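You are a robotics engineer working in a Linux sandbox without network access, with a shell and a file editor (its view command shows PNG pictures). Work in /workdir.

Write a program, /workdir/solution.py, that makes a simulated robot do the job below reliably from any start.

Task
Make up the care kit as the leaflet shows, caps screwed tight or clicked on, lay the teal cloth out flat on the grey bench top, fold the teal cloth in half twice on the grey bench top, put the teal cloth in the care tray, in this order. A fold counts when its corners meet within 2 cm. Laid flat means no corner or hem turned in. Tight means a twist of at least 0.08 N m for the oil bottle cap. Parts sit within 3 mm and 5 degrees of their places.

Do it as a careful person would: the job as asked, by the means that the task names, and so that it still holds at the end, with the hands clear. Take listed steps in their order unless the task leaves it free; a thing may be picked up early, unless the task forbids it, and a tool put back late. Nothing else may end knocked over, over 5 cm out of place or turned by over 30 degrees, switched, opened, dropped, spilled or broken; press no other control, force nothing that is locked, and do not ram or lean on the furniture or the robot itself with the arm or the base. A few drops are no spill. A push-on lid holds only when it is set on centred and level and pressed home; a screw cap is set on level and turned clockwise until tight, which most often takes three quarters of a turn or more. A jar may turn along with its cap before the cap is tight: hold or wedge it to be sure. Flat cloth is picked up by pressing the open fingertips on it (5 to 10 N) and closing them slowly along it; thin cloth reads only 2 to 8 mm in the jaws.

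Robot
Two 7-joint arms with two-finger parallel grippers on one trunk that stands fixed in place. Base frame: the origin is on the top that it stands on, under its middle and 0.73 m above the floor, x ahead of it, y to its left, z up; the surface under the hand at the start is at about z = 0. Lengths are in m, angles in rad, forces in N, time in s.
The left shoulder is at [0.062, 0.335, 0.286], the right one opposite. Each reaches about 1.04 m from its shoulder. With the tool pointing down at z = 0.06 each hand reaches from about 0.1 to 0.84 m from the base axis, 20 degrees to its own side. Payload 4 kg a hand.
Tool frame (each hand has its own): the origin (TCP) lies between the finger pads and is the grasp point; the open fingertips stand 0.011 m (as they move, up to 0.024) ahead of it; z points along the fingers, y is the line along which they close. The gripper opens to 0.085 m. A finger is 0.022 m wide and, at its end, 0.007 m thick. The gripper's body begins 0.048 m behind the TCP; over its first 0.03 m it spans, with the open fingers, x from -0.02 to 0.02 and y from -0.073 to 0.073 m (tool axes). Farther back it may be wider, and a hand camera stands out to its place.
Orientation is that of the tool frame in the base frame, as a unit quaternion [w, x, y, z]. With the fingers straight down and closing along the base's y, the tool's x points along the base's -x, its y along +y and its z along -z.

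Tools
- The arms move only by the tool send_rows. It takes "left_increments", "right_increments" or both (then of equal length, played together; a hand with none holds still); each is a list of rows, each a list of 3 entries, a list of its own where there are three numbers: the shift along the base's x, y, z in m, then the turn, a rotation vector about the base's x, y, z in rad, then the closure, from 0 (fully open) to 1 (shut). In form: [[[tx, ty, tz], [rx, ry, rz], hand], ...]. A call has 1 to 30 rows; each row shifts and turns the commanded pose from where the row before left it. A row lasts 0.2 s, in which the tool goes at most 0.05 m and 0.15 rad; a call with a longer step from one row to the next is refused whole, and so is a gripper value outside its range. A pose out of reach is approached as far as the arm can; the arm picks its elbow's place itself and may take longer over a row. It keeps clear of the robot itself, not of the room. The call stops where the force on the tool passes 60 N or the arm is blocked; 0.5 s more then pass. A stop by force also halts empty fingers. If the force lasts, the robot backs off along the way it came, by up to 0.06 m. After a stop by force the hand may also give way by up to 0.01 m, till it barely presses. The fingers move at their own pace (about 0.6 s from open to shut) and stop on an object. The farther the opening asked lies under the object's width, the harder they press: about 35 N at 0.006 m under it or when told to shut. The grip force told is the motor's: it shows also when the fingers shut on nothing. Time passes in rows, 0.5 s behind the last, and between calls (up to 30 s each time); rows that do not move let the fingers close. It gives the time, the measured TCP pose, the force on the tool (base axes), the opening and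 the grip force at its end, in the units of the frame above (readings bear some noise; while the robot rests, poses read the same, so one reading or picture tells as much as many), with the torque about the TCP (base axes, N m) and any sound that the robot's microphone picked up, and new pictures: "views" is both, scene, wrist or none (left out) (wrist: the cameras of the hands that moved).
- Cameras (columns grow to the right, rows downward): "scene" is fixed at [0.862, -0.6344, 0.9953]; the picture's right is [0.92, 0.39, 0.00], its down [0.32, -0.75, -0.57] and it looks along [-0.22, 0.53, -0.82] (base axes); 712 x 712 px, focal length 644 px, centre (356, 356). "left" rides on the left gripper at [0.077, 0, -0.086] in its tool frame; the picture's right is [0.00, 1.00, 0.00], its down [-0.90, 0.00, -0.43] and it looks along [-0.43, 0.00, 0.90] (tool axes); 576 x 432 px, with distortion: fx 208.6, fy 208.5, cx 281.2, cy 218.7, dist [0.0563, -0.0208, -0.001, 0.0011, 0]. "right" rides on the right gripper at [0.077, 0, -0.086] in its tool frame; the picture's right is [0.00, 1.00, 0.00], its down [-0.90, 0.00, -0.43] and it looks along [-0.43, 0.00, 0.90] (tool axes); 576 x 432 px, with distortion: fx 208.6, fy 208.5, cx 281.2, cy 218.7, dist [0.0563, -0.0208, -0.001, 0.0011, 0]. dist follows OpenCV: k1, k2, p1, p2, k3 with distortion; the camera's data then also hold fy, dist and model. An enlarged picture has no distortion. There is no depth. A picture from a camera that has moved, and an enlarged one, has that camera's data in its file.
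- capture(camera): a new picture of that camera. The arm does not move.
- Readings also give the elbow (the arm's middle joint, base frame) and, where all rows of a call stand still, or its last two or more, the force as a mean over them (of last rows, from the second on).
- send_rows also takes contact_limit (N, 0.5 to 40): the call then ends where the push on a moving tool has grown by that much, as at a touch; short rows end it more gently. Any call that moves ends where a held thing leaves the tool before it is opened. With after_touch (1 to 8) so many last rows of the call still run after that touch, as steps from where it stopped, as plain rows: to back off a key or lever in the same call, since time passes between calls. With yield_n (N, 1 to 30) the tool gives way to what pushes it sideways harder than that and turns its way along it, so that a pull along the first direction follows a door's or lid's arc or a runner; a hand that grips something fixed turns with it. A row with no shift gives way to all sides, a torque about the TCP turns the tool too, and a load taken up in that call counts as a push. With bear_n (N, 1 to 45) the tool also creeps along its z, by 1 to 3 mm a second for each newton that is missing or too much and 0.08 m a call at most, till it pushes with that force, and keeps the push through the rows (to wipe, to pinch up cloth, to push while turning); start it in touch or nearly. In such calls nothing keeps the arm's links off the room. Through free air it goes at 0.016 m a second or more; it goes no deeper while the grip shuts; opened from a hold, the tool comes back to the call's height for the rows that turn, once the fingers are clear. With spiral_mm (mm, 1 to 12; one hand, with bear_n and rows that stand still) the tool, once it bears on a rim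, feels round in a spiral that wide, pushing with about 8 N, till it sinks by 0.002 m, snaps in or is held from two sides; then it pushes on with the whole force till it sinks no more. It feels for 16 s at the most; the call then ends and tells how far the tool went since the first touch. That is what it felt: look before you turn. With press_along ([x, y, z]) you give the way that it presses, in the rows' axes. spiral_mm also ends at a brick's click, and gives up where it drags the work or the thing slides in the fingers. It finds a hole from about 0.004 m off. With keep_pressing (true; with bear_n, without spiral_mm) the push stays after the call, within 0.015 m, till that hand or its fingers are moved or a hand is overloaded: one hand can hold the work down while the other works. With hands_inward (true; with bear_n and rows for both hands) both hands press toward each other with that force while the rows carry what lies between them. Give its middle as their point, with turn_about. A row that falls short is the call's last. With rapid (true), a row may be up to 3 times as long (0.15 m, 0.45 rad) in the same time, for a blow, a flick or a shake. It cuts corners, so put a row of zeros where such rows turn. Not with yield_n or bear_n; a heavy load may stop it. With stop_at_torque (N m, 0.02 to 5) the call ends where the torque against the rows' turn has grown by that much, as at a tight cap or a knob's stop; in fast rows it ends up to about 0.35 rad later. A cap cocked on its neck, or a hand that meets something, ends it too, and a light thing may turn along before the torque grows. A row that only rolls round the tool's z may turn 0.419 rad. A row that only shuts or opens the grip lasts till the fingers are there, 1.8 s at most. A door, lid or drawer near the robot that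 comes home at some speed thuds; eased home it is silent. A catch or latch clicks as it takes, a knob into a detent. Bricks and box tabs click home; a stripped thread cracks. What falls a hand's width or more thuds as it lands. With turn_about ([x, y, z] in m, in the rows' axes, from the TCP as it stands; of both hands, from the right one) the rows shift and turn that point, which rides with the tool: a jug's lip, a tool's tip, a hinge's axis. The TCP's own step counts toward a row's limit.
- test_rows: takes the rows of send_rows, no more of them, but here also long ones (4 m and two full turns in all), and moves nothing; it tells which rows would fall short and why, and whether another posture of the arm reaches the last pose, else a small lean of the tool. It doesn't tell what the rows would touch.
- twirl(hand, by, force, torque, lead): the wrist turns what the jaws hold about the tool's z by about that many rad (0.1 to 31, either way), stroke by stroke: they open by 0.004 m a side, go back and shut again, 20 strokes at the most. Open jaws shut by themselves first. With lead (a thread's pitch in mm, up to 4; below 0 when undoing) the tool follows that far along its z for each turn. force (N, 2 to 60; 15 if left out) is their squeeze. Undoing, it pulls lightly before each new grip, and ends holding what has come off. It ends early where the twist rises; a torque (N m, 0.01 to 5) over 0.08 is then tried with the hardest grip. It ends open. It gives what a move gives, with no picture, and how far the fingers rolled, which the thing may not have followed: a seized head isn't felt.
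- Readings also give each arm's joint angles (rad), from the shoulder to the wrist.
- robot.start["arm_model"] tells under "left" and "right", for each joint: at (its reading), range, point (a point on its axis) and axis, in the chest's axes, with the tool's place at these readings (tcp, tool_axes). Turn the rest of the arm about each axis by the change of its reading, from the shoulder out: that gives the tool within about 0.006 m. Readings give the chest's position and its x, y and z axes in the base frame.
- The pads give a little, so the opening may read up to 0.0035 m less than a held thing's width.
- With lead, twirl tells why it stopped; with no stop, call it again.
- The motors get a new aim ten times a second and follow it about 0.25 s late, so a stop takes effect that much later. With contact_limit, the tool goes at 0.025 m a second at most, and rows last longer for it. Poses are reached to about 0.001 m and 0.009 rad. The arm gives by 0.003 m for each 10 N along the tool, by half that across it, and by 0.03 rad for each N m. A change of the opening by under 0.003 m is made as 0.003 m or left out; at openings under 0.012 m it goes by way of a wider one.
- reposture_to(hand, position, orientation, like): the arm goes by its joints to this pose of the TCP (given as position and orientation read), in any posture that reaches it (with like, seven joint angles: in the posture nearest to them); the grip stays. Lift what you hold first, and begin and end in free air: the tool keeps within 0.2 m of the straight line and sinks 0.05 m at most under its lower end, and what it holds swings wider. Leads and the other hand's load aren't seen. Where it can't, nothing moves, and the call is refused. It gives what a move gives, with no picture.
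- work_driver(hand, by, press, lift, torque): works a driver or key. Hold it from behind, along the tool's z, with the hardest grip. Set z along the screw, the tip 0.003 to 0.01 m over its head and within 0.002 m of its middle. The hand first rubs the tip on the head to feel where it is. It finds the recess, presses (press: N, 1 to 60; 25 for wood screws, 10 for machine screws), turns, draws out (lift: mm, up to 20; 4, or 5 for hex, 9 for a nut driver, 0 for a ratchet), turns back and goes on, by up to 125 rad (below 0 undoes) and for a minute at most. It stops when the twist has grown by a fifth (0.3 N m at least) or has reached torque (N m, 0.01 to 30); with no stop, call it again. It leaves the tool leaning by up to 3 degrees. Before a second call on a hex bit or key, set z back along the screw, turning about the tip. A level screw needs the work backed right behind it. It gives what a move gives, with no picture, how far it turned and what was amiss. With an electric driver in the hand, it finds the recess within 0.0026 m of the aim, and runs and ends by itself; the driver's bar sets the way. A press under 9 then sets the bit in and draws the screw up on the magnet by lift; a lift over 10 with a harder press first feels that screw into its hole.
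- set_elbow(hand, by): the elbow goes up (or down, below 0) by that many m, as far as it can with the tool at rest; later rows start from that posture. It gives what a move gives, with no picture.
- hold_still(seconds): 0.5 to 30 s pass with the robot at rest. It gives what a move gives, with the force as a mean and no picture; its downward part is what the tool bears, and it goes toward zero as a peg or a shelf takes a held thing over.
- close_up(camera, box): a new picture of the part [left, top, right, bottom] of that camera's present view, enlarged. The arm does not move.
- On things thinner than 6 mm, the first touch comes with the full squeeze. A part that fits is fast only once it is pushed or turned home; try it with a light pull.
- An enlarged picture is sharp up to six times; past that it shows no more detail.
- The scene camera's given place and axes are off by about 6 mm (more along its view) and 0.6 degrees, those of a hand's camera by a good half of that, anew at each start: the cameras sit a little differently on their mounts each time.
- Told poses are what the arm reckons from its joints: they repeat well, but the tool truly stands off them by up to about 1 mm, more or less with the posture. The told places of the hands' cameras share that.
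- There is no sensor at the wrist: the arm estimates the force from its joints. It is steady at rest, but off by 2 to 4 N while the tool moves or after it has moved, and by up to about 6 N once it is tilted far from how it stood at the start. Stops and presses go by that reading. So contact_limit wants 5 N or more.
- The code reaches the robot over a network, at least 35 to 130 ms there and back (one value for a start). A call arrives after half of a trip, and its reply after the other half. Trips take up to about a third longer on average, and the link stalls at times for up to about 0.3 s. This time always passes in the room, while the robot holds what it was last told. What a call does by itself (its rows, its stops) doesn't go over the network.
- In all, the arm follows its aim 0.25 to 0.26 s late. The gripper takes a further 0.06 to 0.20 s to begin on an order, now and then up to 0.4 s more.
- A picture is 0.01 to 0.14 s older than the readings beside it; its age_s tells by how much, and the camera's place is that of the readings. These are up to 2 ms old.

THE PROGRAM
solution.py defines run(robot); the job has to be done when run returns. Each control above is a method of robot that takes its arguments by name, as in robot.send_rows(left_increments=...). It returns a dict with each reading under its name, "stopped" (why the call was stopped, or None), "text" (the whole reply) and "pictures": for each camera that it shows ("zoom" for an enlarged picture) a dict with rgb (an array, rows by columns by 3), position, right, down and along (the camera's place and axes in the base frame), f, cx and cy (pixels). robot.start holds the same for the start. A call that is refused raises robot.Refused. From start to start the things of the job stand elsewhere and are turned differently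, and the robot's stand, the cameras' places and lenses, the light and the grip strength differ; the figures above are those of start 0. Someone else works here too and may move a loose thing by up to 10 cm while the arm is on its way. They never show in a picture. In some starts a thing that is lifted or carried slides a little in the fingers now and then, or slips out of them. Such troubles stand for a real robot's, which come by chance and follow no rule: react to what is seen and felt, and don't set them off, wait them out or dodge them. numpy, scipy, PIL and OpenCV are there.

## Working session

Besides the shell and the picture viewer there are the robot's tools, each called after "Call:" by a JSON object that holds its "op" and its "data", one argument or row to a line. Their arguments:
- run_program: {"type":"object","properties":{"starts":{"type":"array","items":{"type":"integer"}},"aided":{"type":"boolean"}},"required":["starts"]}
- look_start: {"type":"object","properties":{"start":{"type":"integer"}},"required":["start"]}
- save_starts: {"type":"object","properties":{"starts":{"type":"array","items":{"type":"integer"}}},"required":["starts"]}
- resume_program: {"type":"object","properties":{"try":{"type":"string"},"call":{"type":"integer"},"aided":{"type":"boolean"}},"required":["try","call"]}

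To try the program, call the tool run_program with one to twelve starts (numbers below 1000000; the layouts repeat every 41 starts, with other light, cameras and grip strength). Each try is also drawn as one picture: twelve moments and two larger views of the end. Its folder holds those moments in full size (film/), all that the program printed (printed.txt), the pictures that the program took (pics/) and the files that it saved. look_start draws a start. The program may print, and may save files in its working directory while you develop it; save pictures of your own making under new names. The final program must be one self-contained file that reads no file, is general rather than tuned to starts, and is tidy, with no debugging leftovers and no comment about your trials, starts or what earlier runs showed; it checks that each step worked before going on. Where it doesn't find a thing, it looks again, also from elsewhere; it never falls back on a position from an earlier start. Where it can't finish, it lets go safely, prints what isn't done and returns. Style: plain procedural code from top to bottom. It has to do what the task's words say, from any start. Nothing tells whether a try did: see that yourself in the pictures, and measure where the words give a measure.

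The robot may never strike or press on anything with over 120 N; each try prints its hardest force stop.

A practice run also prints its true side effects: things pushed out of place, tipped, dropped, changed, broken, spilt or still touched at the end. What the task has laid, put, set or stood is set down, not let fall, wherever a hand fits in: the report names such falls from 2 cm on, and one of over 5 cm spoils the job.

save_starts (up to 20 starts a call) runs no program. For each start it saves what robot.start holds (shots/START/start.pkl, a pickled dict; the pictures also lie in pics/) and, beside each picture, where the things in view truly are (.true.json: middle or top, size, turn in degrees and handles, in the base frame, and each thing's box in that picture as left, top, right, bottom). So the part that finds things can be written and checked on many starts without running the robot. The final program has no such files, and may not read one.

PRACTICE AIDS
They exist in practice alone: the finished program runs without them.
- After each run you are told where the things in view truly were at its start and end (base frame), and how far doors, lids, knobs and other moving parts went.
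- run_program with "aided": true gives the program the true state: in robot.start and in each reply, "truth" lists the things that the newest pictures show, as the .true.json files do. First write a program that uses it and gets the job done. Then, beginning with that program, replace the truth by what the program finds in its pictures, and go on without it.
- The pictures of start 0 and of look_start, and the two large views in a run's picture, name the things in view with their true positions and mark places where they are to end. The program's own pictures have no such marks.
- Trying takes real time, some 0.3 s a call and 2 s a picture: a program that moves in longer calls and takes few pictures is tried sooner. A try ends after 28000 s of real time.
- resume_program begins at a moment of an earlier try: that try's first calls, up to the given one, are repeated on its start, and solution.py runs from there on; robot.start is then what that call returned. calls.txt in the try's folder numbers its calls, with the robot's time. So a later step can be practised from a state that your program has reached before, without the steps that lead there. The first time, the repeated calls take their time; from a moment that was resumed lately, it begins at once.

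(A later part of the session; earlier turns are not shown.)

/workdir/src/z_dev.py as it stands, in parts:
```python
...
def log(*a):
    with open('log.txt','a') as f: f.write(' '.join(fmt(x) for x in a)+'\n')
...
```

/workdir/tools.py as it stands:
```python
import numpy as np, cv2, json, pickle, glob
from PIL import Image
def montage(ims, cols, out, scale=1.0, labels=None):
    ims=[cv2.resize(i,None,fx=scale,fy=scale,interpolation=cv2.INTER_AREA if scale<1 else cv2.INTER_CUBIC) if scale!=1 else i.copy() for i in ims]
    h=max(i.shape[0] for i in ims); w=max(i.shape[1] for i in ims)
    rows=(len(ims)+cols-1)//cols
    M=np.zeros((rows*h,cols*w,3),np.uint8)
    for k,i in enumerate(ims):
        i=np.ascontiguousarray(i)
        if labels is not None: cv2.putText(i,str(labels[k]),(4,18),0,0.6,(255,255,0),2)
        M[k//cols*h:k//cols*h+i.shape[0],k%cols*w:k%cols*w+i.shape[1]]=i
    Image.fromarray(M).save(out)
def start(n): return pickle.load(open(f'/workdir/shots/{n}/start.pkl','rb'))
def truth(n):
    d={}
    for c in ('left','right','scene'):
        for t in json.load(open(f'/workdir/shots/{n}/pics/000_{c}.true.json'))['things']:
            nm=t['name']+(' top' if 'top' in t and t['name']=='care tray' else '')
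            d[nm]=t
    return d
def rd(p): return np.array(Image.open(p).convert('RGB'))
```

View /workdir/tmp/m.png

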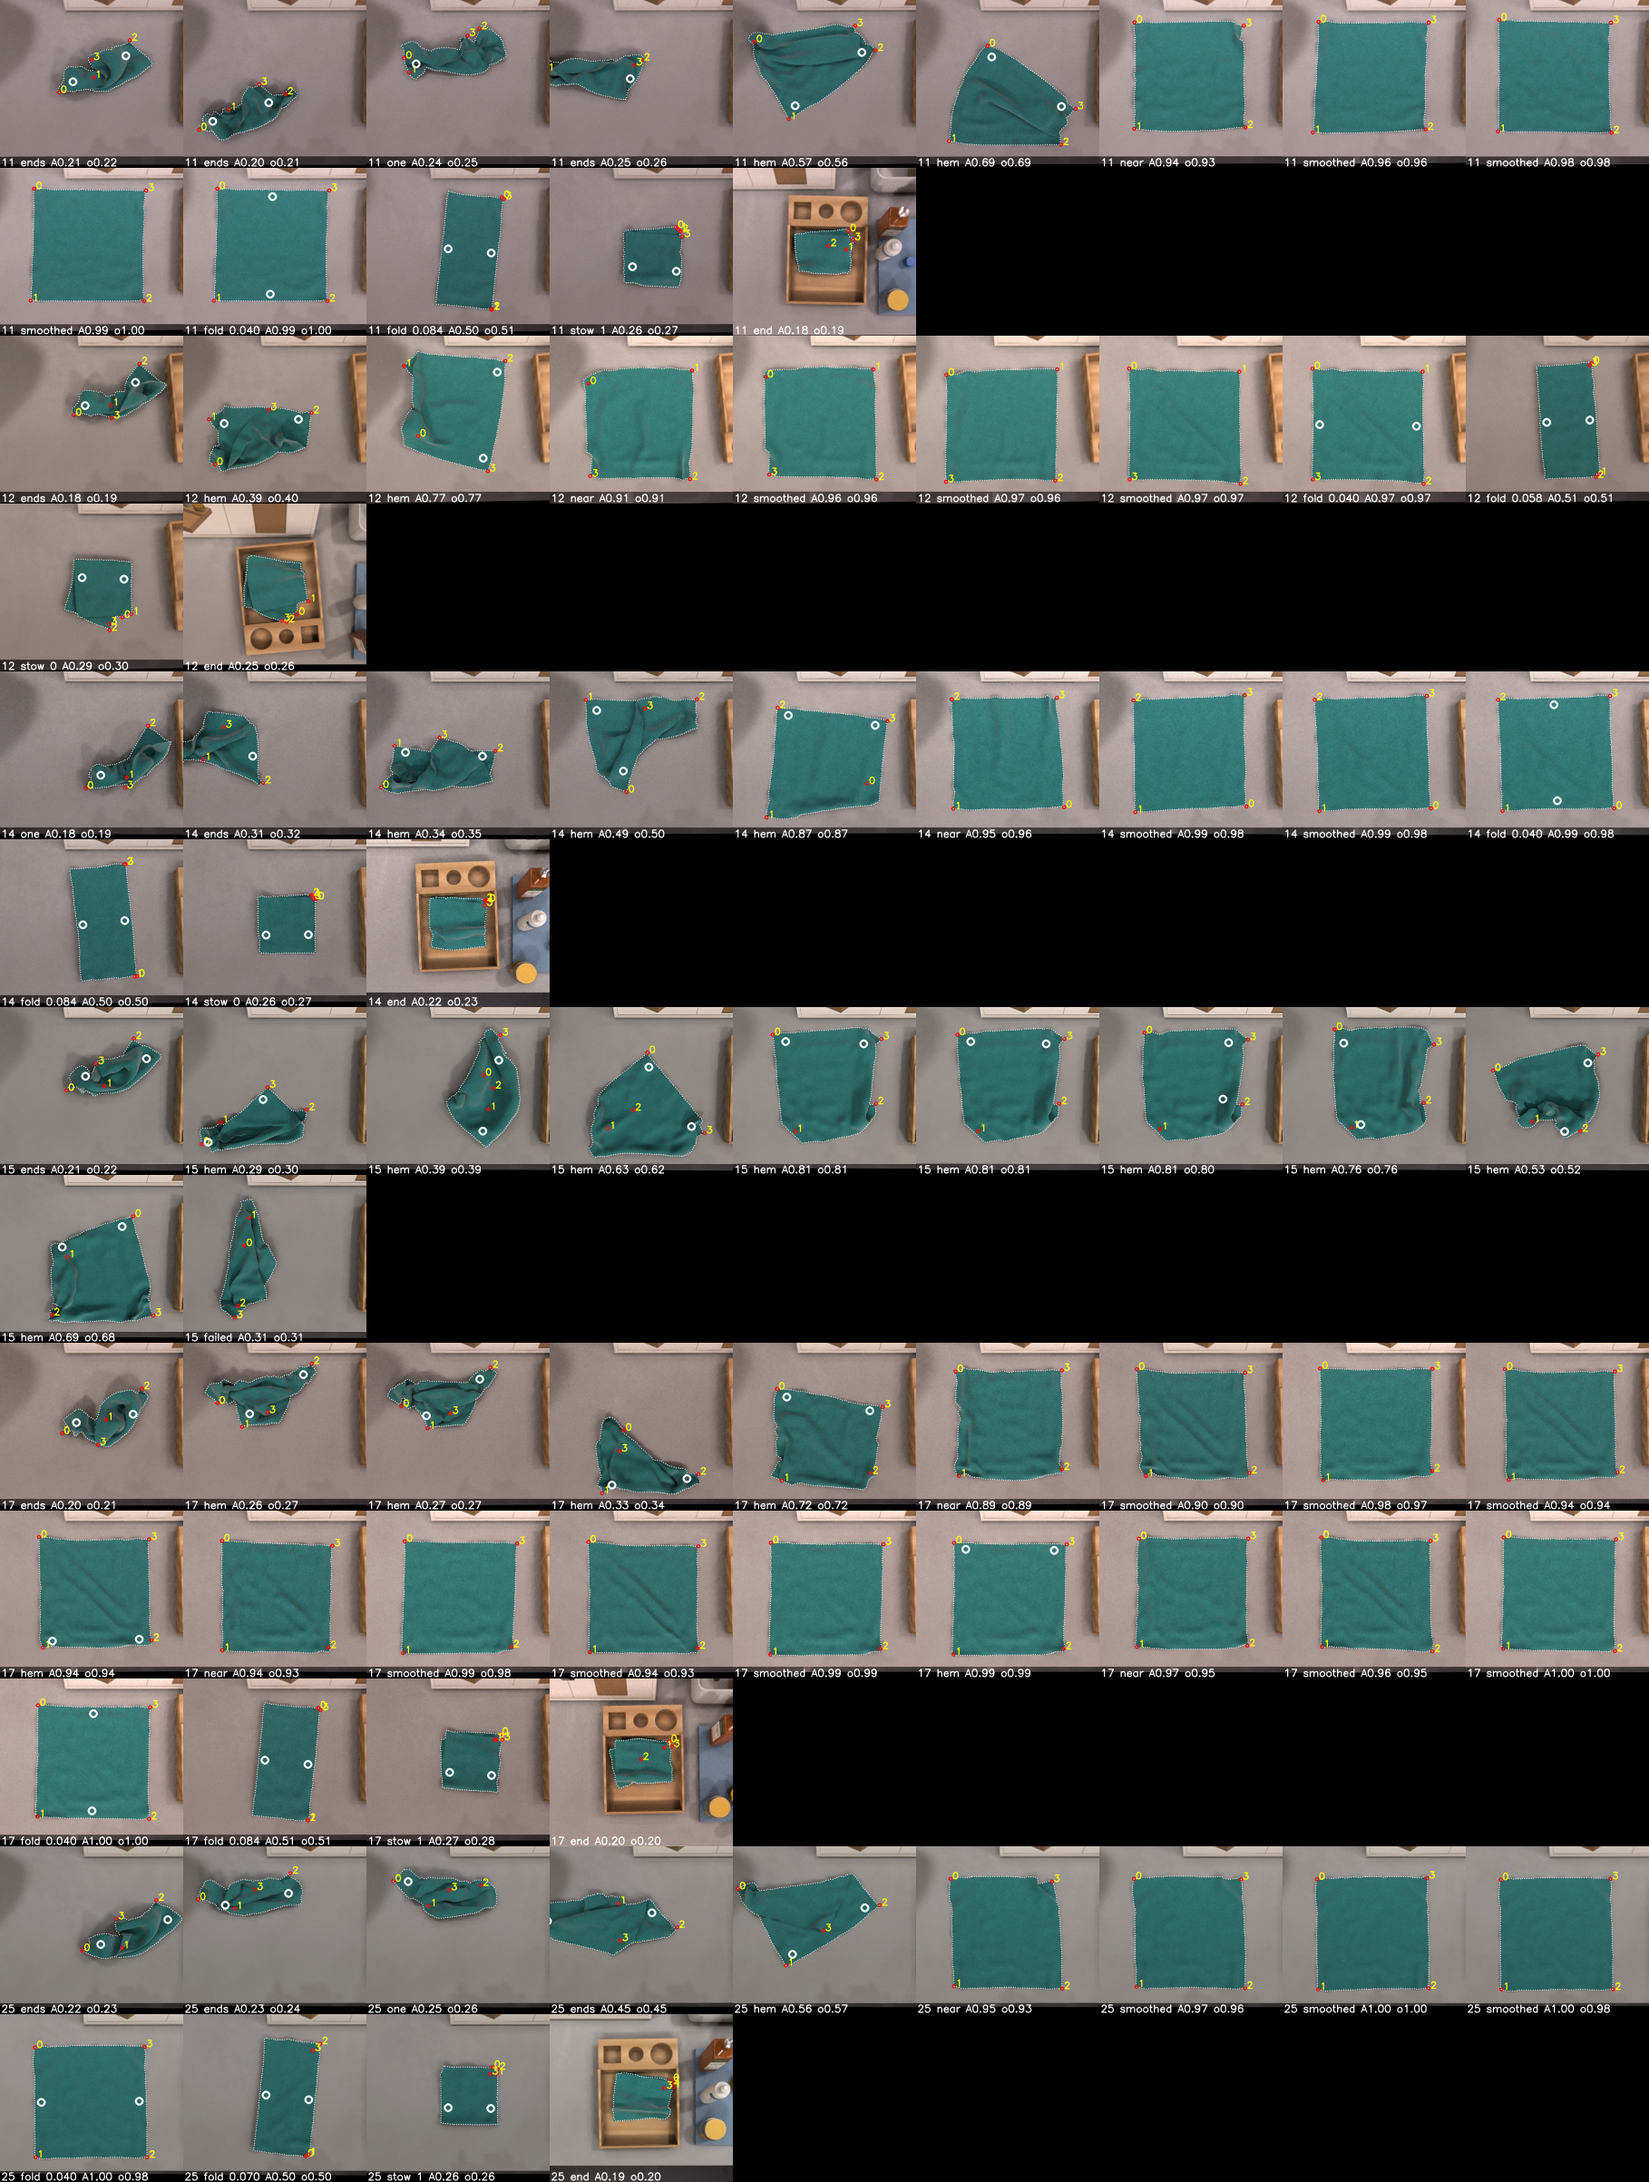

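```bash
cd /workdir && for s in 0 2 4 6 7 9; do echo "== $s"; grep -E "^(GAPS|SPAN|PUTDOWN|SIDES|TRUTH|STROKE)" runs/026_start$s/log.txt | awk '/^TRUTH/{printf "\n%s %s %s | ", $3,$4,$5; next} /^GAPS/{printf "G%s %s %s %s ", $2,$3,$4,$5; next} /^SPAN/{printf "SP %s %s %s ", $2,$3,$4; next} /^STROKE/{next} {printf "%s ", $0}'; echo; done | grep -v "smoothed.*| $"
```

```text
== 0

ends A0.24 0.24 | G(0.0101 0.0043) (32.9 15.7) SP 0.1659 0.3 0.2144 
hem A0.33 0.34 | G(0.0014 0.0022) (20.6 27.0) SP 0.188 0.3 0.2776 
hem A0.48 0.49 | G(0.0022 0.0022) (19.9 24.9) SP 0.1668 0.3 0.1889 
near A0.93 0.93 | 
fold 0.040 A0.99 | G(0.0022 0.0022) (10.4 19.2) SIDES 0.0031 [0.1475, 0.2962, 0.1478, 0.2951] 
fold 0.058 A0.51 | G(0.004 0.0032) (11.3 5.5) SIDES 0.0069 [0.147, 0.1511, 0.1455, 0.1461] 
stow 0 A0.25 | G(0.0119 0.0047) (34.1 16.2) 
end A0.20 0.21 | 
== 2

ends A0.18 0.19 | G(0.0017 0.0044) (13.4 11.3) SP 0.1596 0.3 0.1771 
hem A0.41 0.41 | G(0.0021 0.0021) (16.3 22.2) PUTDOWN False 
hem A0.33 0.34 | G(0.0021 0.0021) (13.4 0.3) 
hem A0.33 0.34 | G(0.0023 0.0021) (18.3 19.1) SP 0.1592 0.3 0.1884 
one A0.36 0.38 | G(0.004) (10.5) 0.052 7 
ends A0.39 0.41 | G(0.0032 0.0053) (11.0 15.1) SP 0.2673 0.3 0.2884 
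one A0.40 0.41 | G(0.0032) (9.6) 0.052 7 
ends A0.33 0.34 | G(0.0032 0.004) (12.5 8.9) SP 0.2429 0.3 0.2674 
hem A0.39 0.39 | G(0.0021 0.0021) (10.5 13.9) SP 0.155 0.3 0.172 
hem A0.70 0.69 | G(0.0027 0.0036) (14.6 5.9) SP 0.1686 0.3 0.1709 PUTDOWN False 
== 4

ends A0.24 0.25 | G(0.0035 0.0064) (4.1 17.0) SP 0.155 0.3 0.155 
ends A0.23 0.24 | G(0.0035 0.0032) (6.4 3.8) SP 0.1635 0.3 0.2049 
hem A0.41 0.42 | G(0.0023 0.0035) (10.4 4.6) SP 0.155 0.3 0.1741 
hem A0.64 0.63 | G(0.002 0.0099) (16.8 24.9) SP 0.1663 0.3 0.1922 
hem A0.85 0.83 | G(0.0029 0.002) (3.1 14.1) 
hem A0.85 0.85 | G(0.0023 0.002) (9.0 27.6) PUTDOWN False 
hem A0.82 0.81 | G(0.0023 0.002) (9.2 28.0) 
near A0.92 0.91 | 
hem A0.98 0.97 | G(0.0043 0.0023) (9.1 8.5) PUTDOWN False 
hem A0.74 0.74 | G(0.002 0.002) (0.1 27.7) 
hem A0.76 0.75 | G(0.002 0.0023) (12.4 8.1) 
failed A0.94 0.94 | 
== 6

ends A0.19 0.21 | G(0.0019 0.0053) (9.9 13.4) SP 0.1618 0.3 0.1782 
ends A0.21 0.23 | G(0.0036 0.0103) (8.0 19.5) SP 0.1833 0.3 0.2748 
hem A0.57 0.58 | G(0.0036 0.0019) (9.3 14.7) SP 0.2008 0.3 0.2112 PUTDOWN False 
hem A0.34 0.35 | G(0.0019 0.0096) (10.3 16.4) SP 0.183 0.3 0.2085 PUTDOWN False 
one A0.32 0.33 | G(0.0032) (5.6) 0.052 7 
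ends A0.25 0.25 | G(0.0108 0.0048) (16.2 12.6) SP 0.1591 0.3 0.1756 
hem A0.56 0.56 | G(0.0019 0.0016) (18.9 8.9) SP 0.1675 0.3 0.182 
hem A0.85 0.84 | G(0.0019 0.0072) (16.9 4.5) 
near A0.91 0.9 | 
hem A0.89 0.87 | G(0.0032 0.0084) (7.6 2.4) PUTDOWN False 
hem A0.80 0.8 | G(0.0019 0.0019) (11.1 15.2) SP 0.155 0.193 0.1925 
failed A0.78 0.78 | 
== 7

ends A0.22 0.23 | G(0.0028 0.0043) (6.7 14.4) SP 0.1553 0.3 0.1666 
hem A0.41 0.41 | G(0.0019 0.0019) (24.8 26.9) SP 0.1774 0.3 0.1884 
near A0.92 0.92 | 
hem A0.97 0.97 | G(0.0019 0.0025) (18.2 16.5) 
near A0.93 0.93 | 
hem A0.98 0.98 | G(0.0019 0.0019) (22.5 24.5) 
near A0.91 0.91 | 
hem A0.88 0.88 | G(0.0019 0.0019) (32.8 30.7) PUTDOWN False 
near A0.90 0.9 | 
hem A0.89 0.89 | G(0.0031 0.0019) (9.5 17.4) 
near A0.95 0.94 | 
hem A0.99 0.98 | G(0.0019 0.0019) (18.1 25.4) 
near A0.98 0.98 | 
fold 0.040 A0.98 | G(0.0019 0.0019) (16.9 17.5) SIDES 0.0048 [0.1486, 0.2916, 0.1453, 0.2973] 
fold 0.070 A0.50 | G(0.0031 0.0043) (9.2 15.0) SIDES 0.0147 [0.1587, 0.1312, 0.1467, 0.167] 
stow 1 A0.26 | G(0.0031 0.0028) (7.9 19.6) 
end A0.21 0.21 | 
== 9

ends A0.20 0.21 | G(0.0019 0.0048) (0.0 11.8) 
ends A0.18 0.2 | G(0.0024 0.0056) (14.2 19.5) SP 0.114 0.3 0.1341 
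hem A0.25 0.26 | G(0.0112 0.0024) (20.1 23.8) SP 0.1461 0.3 0.1864 
hem A0.58 0.58 | G(0.0016 0.0019) (18.5 11.6) SP 0.2021 0.3 0.2047 
hem A0.78 0.77 | G(0.0019 0.004) (17.2 12.6) PUTDOWN False 
hem A0.37 0.37 | G(0.0019 0.0029) (20.7 4.3) SP 0.2197 0.3 0.2513 
one A0.47 0.47 | G(0.0032) (7.1) 0.052 7 
ends A0.34 0.34 | G(0.0024 0.0032) (3.4 7.0) SP 0.2109 0.3 0.2488 
hem A0.47 0.47 | G(0.0019 0.0019) (15.2 20.6) SP 0.1978 0.3 0.2031 
near A0.92 0.91 | 
hem A0.96 0.96 | G(0.0024 0.0019) (2.3 23.6) 
failed A0.90 0.89 | 
```

```bash
cd /workdir && for s in 0 7 11 12 14 17 25; do echo "== $s"; grep -A1000 -m1 -E "^TRUTH.* fold" runs/026_start$s/log.txt | grep -E "^(GAPS|PUTDOWN|SIDES|TRUTH|  snap .* scene)" | sed 's/((.*//' | cut -c1-150; done
```

```text
== 0
TRUTH 0 fold 0.040 A0.99 1.0 0.008 pairs [291.0, 293.0, 293.0, 294.0, 413.0, 415.0] 
GAPS (0.0022 0.0022) (10.4 19.2) 0.04 7
  snap 18 scene
SIDES 0.0031 [0.1475, 0.2962, 0.1478, 0.2951]
TRUTH 0 fold 0.058 A0.51 0.51 0.013 pairs [2.0, 7.0, 290.0, 292.0, 294.0, 296.0] 
GAPS (0.004 0.0032) (11.3 5.5) 0.058 10
  snap 21 scene
SIDES 0.0069 [0.147, 0.1511, 0.1455, 0.1461]
TRUTH 0 stow 0 A0.25 0.26 0.033 pairs [2.0, 15.0, 16.0, 19.0, 20.0, 28.0] 
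GAPS (0.0119 0.0047) (34.1 16.2) 0.064 10
  snap 24 scene
  snap 25 scene
TRUTH 0 end A0.20 0.21 0.043 pairs [3.0, 21.0, 41.0, 43.0, 44.0, 45.0] 
== 7
TRUTH 7 fold 0.040 A0.98 0.98 0.008 pairs [279.0, 279.0, 291.0, 295.0, 401.0, 408.0] 
GAPS (0.0019 0.0019) (16.9 17.5) 0.04 7
  snap 36 scene
SIDES 0.0048 [0.1486, 0.2916, 0.1453, 0.2973]
TRUTH 7 fold 0.070 A0.50 0.51 0.013 pairs [2.0, 21.0, 284.0, 286.0, 291.0, 293.0] 
GAPS (0.0031 0.0043) (9.2 15.0) 0.07 10
  snap 39 scene
SIDES 0.0147 [0.1587, 0.1312, 0.1467, 0.167]
TRUTH 7 stow 1 A0.26 0.26 0.024 pairs [7.0, 13.0, 19.0, 22.0, 33.0, 38.0] 
GAPS (0.0031 0.0028) (7.9 19.6) 0.054 10
  snap 42 scene
  snap 43 scene
TRUTH 7 end A0.21 0.21 0.043 pairs [16.0, 29.0, 40.0, 63.0, 70.0, 77.0] 
== 11
TRUTH 11 fold 0.040 A0.99 1.0 0.009 pairs [289.0, 293.0, 294.0, 297.0, 412.0, 417.0] 
GAPS (0.002 0.002) (16.0 16.7) 0.04 7
  snap 23 scene
SIDES 0.0039 [0.1463, 0.2935, 0.1482, 0.2926]
TRUTH 11 fold 0.084 A0.50 0.51 0.012 pairs [7.0, 9.0, 291.0, 293.0, 294.0, 296.0] 
GAPS (0.0036 0.0045) (6.9 11.2) 0.084 10
  snap 26 scene
SIDES 0.0085 [0.1616, 0.1498, 0.1358, 0.1509]
TRUTH 11 stow 1 A0.26 0.27 0.024 pairs [5.0, 13.0, 17.0, 17.0, 21.0, 29.0] 
GAPS (0.0031 0.0095) (3.9 14.9) 0.054 10
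  snap 29 scene
  snap 30 scene
TRUTH 11 end A0.18 0.19 0.037 pairs [27.0, 37.0, 46.0, 51.0, 66.0, 68.0] 
== 12
TRUTH 12 fold 0.040 A0.97 0.97 0.01 pairs [289.0, 291.0, 291.0, 294.0, 404.0, 420.0] 
GAPS (0.002 0.002) (25.1 19.5) 0.04 7
  snap 18 scene
SIDES 0.0067 [0.3003, 0.145, 0.2951, 0.1477]
TRUTH 12 fold 0.058 A0.51 0.51 0.016 pairs [7.0, 12.0, 287.0, 292.0, 294.0, 299.0] 
GAPS (0.0103 0.0117) (38.4 36.3) 0.058 10
  snap 21 scene
SIDES 0.0219 [0.1454, 0.1511, 0.1773, 0.1618]
TRUTH 12 stow 0 A0.29 0.3 0.022 pairs [15.0, 24.0, 39.0, 47.0, 64.0, 70.0] 
GAPS (0.004 0.0035) (11.5 6.5) 0.064 10
  snap 24 scene
  snap 25 scene
TRUTH 12 end A0.25 0.26 0.036 pairs [19.0, 36.0, 43.0, 46.0, 81.0, 86.0] 
== 14
TRUTH 14 fold 0.040 A0.99 0.98 0.008 pairs [292.0, 293.0, 293.0, 295.0, 413.0, 417.0] 
GAPS (0.002 0.002) (10.3 12.0) 0.04 7
  snap 20 scene
SIDES 0.0035 [0.2966, 0.1452, 0.2933, 0.1436]
TRUTH 14 fold 0.084 A0.50 0.5 0.015 pairs [6.0, 6.0, 295.0, 296.0, 296.0, 296.0] 
GAPS (0.004 0.0036) (7.8 6.6) 0.084 10
  snap 23 scene
SIDES 0.0062 [0.1534, 0.1517, 0.1472, 0.1464]
TRUTH 14 stow 0 A0.26 0.27 0.023 pairs [4.0, 11.0, 11.0, 11.0, 13.0, 16.0] 
GAPS (0.0056 0.0036) (10.2 5.2) 0.064 10
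  snap 26 scene
  snap 27 scene
TRUTH 14 end A0.22 0.23 0.034 pairs [4.0, 5.0, 8.0, 13.0, 14.0, 14.0] 
== 17
TRUTH 17 fold 0.040 A1.00 1.0 0.012 pairs [292.0, 293.0, 293.0, 294.0, 412.0, 417.0] 
GAPS (0.002 0.002) (25.6 23.1) 0.04 7
  snap 30 scene
SIDES 0.0035 [0.1467, 0.2952, 0.1474, 0.2964]
TRUTH 17 fold 0.084 A0.51 0.51 0.013 pairs [1.0, 9.0, 291.0, 292.0, 295.0, 296.0] 
GAPS (0.0032 0.0032) (7.3 8.4) 0.084 10
  snap 33 scene
SIDES 0.0123 [0.1592, 0.1498, 0.1457, 0.154]
TRUTH 17 stow 1 A0.27 0.28 0.019 pairs [4.0, 14.0, 15.0, 18.0, 18.0, 19.0] 
GAPS (0.0105 0.0035) (31.7 8.0) 0.054 10
  snap 36 scene
  snap 37 scene
TRUTH 17 end A0.20 0.2 0.042 pairs [15.0, 19.0, 20.0, 69.0, 88.0, 88.0] 
== 25
TRUTH 25 fold 0.040 A1.00 0.98 0.01 pairs [288.0, 288.0, 290.0, 293.0, 407.0, 412.0] 
GAPS (0.002 0.0024) (24.8 6.6) 0.04 7
  snap 21 scene
SIDES 0.0053 [0.1437, 0.2975, 0.1464, 0.2985]
TRUTH 25 fold 0.070 A0.50 0.5 0.013 pairs [8.0, 25.0, 273.0, 278.0, 293.0, 297.0] 
GAPS (0.0033 0.0033) (7.0 6.4) 0.07 10
  snap 24 scene
SIDES 0.0049 [0.15, 0.1482, 0.1506, 0.1475]
TRUTH 25 stow 1 A0.26 0.26 0.017 pairs [13.0, 14.0, 17.0, 19.0, 21.0, 23.0] 
GAPS (0.0055 0.0033) (19.1 7.0) 0.054 10
  snap 27 scene
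  snap 28 scene
TRUTH 25 end A0.19 0.2 0.041 pairs [8.0, 10.0, 17.0, 22.0, 22.0, 27.0] 
```

```bash
cd /workdir && cat > fs.py <<'E'
import sys,re
from tools import *
run=sys.argv[1]; ims=[]
for s in sys.argv[3].split(','):
    d=glob.glob(f'runs/{run}_start{s}')[0]; L=open(d+'/log.txt').read()
    L=L[re.search(r'TRUTH \S+ fold',L).start():]
    ids=[int(i) for i,c in re.findall(r'snap (\d+) (\w+)',L)]
    cams=[c for i,c in re.findall(r'snap (\d+) (\w+)',L)]
    pick=[i for k,(i,c) in enumerate(zip(ids,cams)) if c=='scene' or cams[k-1]=='left'][-7:]
    row=[cv2.resize(rd(f'{d}/v{i:03d}.png'),(500,500)) for i in pick]
    ims+=row+[np.zeros((20,20,3),np.uint8)]*(7-len(row))
montage(ims,7,'tmp/m.png',float(sys.argv[2]))
E
python3 fs.py 026 0.54 0,7,11,12,14,17,25
```

```text
(no output)
```

View /workdir/tmp/m.png

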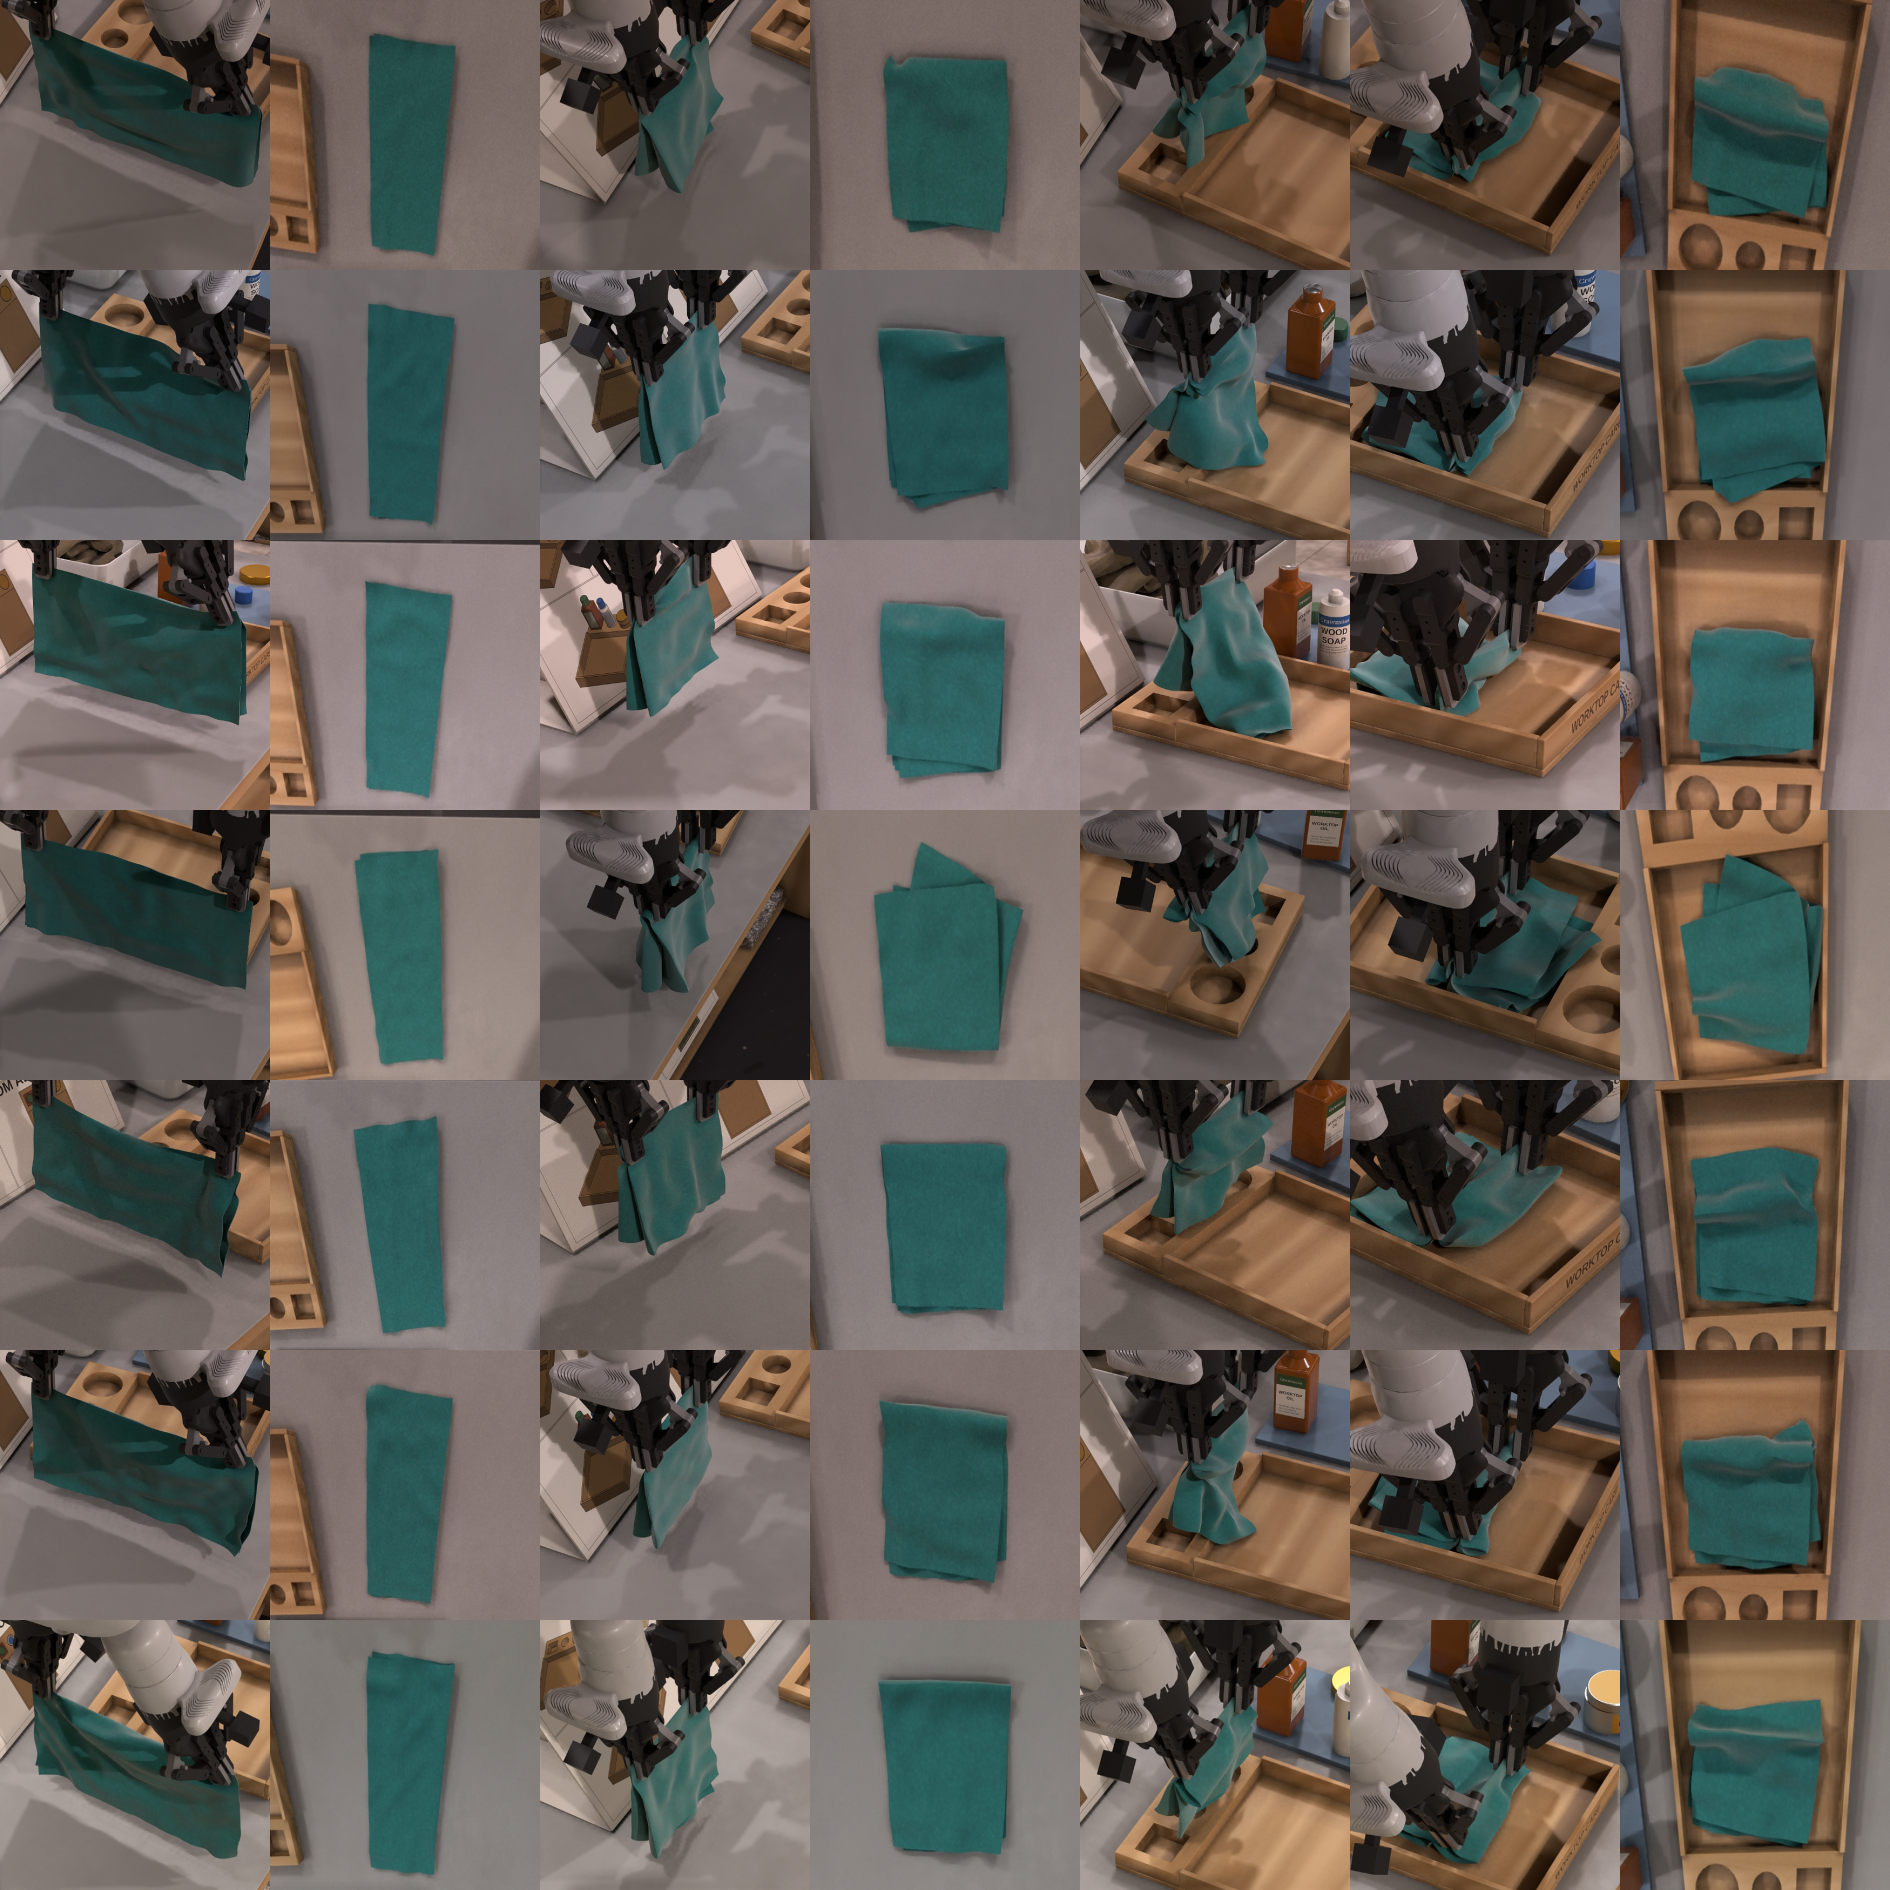

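```bash
cd /workdir && cat > lay.py <<'E'
import sys,re,glob,numpy as np
for d in sorted(glob.glob(f'runs/{sys.argv[1]}*')):
    L=open(d+'/log.txt').read().split('\n'); out=[]; way=None
    for l in L:
        if l.startswith('STROKE'): w=np.array(eval(l[l.rindex('['):]))
        if l.startswith('GAPS'): way=w; g=l
        if l.startswith('TRUTH') and re.search(r' (fold|stow|end|done)',l) and way is not None:
            C=np.array(eval(l[l.index('((') :].replace(') (','),(').replace(' ',',')))*1000
            n=np.cross([0,0,1],way); 
            if np.ptp(C[:,:2],axis=0).min()>200: continue
            ref=C.mean(0); o=np.argsort(C[:,2])
            print(d[5:],l.split()[2:4],g[5:],' '.join('%d:(%+4.0f %+4.0f z%2.0f)'%(k,(C[k]-ref)@way,(C[k]-ref)@n,C[k,2]) for k in o))
E
python3 lay.py 026
```

```text
026_start0 ['fold', '0.058'] (0.0022 0.0022) (10.4 19.2) 0.04 7 1:(  -0 -146 z 1) 0:(  -0 -148 z 2) 2:(  +3 +148 z 5) 3:(  -2 +145 z 8)
026_start0 ['stow', '0'] (0.004 0.0032) (11.3 5.5) 0.058 10 1:(  -4   +4 z 1) 2:(  -6  -15 z 1) 3:( +12   +6 z 1) 0:(  -3   +5 z 3)
026_start0 ['end', 'A0.20'] (0.0119 0.0047) (34.1 16.2) 0.064 10 1:( +14  +16 z 7) 3:( -12  -21 z 7) 0:( +12  +16 z 9) 2:( -14  -11 z26)
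026_start11 ['ends', 'A0.20'] (0.0025 0.0048) (32.1 13.2) 0.052 7 0:( +66 -115 z 1) 1:( +14  -38 z 1) 3:( -53  +43 z 1) 2:( -27 +111 z23)
026_start11 ['ends', 'A0.25'] (0.0039) (9.8) 0.052 7 1:( -12 +112 z 1) 2:( +14 -139 z 2) 0:(  -4 +148 z17) 3:(  +2 -120 z36)
026_start11 ['fold', '0.084'] (0.002 0.002) (16.0 16.7) 0.04 7 1:(  -0 +148 z 1) 0:(  +3 -148 z 4) 3:(  -2 -145 z 6) 2:(  -1 +146 z10)
026_start11 ['stow', '1'] (0.0036 0.0045) (6.9 11.2) 0.084 10 1:(  -4   -1 z 1) 2:(  +0   +2 z 1) 3:( +14   +7 z 9) 0:( -10   -9 z10)
026_start11 ['end', 'A0.18'] (0.0031 0.0095) (3.9 14.9) 0.054 10 1:( +21   +6 z 7) 2:( +12  -39 z 7) 0:( -28  +11 z21) 3:(  -5  +23 z27)
026_start12 ['fold', '0.058'] (0.002 0.002) (25.1 19.5) 0.04 7 0:(  -8 -149 z 1) 2:( +11 +150 z 1) 3:(  -3 -144 z 1) 1:(  +1 +143 z 3)
026_start12 ['stow', '0'] (0.0103 0.0117) (38.4 36.3) 0.058 10 2:( -22  +22 z 1) 0:( +11  -12 z 3) 3:(  -7  +24 z 3) 1:( +19  -34 z 4)
026_start12 ['end', 'A0.25'] (0.004 0.0035) (11.5 6.5) 0.064 10 1:( +31  -42 z 7) 3:( -13  +31 z10) 0:(  -0   -9 z12) 2:( -18  +20 z25)
026_start14 ['ends', 'A0.31'] (0.006) (14.3) 0.052 7 0:( +14 +134 z 1) 2:( -82 -124 z 1) 3:( +73  -36 z 1) 1:(  -5  +26 z 2)
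026_start14 ['fold', '0.084'] (0.002 0.002) (10.3 12.0) 0.04 7 1:(  +4 +148 z 1) 2:(  -0 -148 z 1) 0:(  -2 +148 z 2) 3:(  -2 -148 z 7)
026_start14 ['stow', '0'] (0.004 0.0036) (7.8 6.6) 0.084 10 0:(  +5   +7 z 2) 1:(  -3   -1 z 2) 2:(  -5   -5 z 2) 3:(  +4   -1 z10)
026_start14 ['end', 'A0.22'] (0.0056 0.0036) (10.2 5.2) 0.064 10 0:(  -2   +5 z 8) 1:(  -4   +1 z 9) 2:(  -4   -2 z12) 3:(  +9   -3 z14)
026_start17 ['fold', '0.084'] (0.002 0.002) (25.6 23.1) 0.04 7 0:(  +3 -149 z 1) 1:(  +1 +146 z 1) 2:(  -0 +147 z 1) 3:(  -3 -145 z 5)
026_start17 ['stow', '1'] (0.0032 0.0032) (7.3 8.4) 0.084 10 0:( -11   +4 z 1) 1:(  +3   -9 z 2) 2:(  +4   -5 z 2) 3:(  +3   +9 z 4)
026_start17 ['end', 'A0.20'] (0.0105 0.0035) (31.7 8.0) 0.054 10 0:( -19  +20 z 7) 1:(  -3   +8 z 7) 2:( +27  -55 z 7) 3:(  -5  +27 z 9)
026_start2 ['ends', 'A0.39'] (0.004) (10.5) 0.052 7 1:( +52  -14 z 0) 3:( +73   -6 z 1) 0:( -30 +184 z 7) 2:( -95 -162 z21)
026_start2 ['ends', 'A0.33'] (0.0032) (9.6) 0.052 7 3:( -16   +6 z 1) 0:(  -3 -169 z 4) 1:(  +6  +11 z 5) 2:( +12 +152 z15)
026_start25 ['ends', 'A0.23'] (0.004 0.0055) (8.4 20.2) 0.052 7 1:( -42  +25 z 1) 2:( +51 -120 z 1) 3:(  +8  -27 z 1) 0:( -18 +122 z 2)
026_start25 ['ends', 'A0.45'] (0.002) (10.8) 0.052 7 1:( +51  -16 z 1) 2:( -12 -171 z 1) 3:( -47  -21 z 1) 0:(  +7 +209 z 8)
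026_start25 ['fold', '0.070'] (0.002 0.0024) (24.8 6.6) 0.04 7 3:( +10 -133 z 1) 2:(  -6 -152 z 1) 1:(  -5 +140 z 3) 0:(  +1 +145 z 4)
026_start25 ['stow', '1'] (0.0033 0.0033) (7.0 6.4) 0.07 10 0:( -10   -4 z 1) 1:(  +8   +6 z 1) 2:(  -5   +8 z 2) 3:(  +8  -10 z 2)
026_start25 ['end', 'A0.19'] (0.0055 0.0033) (19.1 7.0) 0.054 10 0:( -11   +4 z 7) 1:(  +6   +7 z 7) 2:(  -3   +4 z 9) 3:(  +9  -15 z 9)
026_start4 ['ends', 'A0.23'] (0.0035 0.0064) (4.1 17.0) 0.052 7 0:( -13 +106 z 1) 1:( -35  +33 z 2) 2:( +83  -90 z 2) 3:( -35  -48 z 3)
026_start6 ['ends', 'A0.21'] (0.0019 0.0053) (9.9 13.4) 0.052 7 1:( +33  -34 z 1) 2:( -60 +146 z 1) 0:( +42 -100 z 4) 3:( -15  -14 z14)
026_start6 ['ends', 'A0.25'] (0.0032) (5.6) 0.052 7 3:( -32  +67 z 1) 2:(  +4  +50 z 2) 0:( +30   +7 z 3) 1:(  -2 -124 z 6)
026_start7 ['fold', '0.070'] (0.0019 0.0019) (16.9 17.5) 0.04 7 0:(  -4 +143 z 1) 3:(  -4 +145 z 2) 1:( +13 -141 z 3) 2:(  -5 -147 z10)
026_start7 ['stow', '1'] (0.0031 0.0043) (9.2 15.0) 0.07 10 3:(  +9  +11 z 1) 0:(  +2   +9 z 2) 2:(  -4   +0 z10) 1:(  -8  -21 z13)
026_start7 ['end', 'A0.21'] (0.0031 0.0028) (7.9 19.6) 0.054 10 3:( +36  -35 z 6) 0:( -15  +23 z 7) 2:(  -8  +18 z20) 1:( -13   -7 z33)
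026_start9 ['ends', 'A0.18'] (0.0019 0.0048) (0.0 11.8) 0.052 7 0:( -22  +84 z 1) 1:(  -2   +6 z 1) 2:( +86  -96 z 1) 3:( -62   +6 z21)
026_start9 ['ends', 'A0.34'] (0.0032) (7.1) 0.052 7 3:( -46 +160 z 1) 2:(  +5  -79 z 1) 1:( +13 -108 z 2) 0:( +28  +26 z 4)
```

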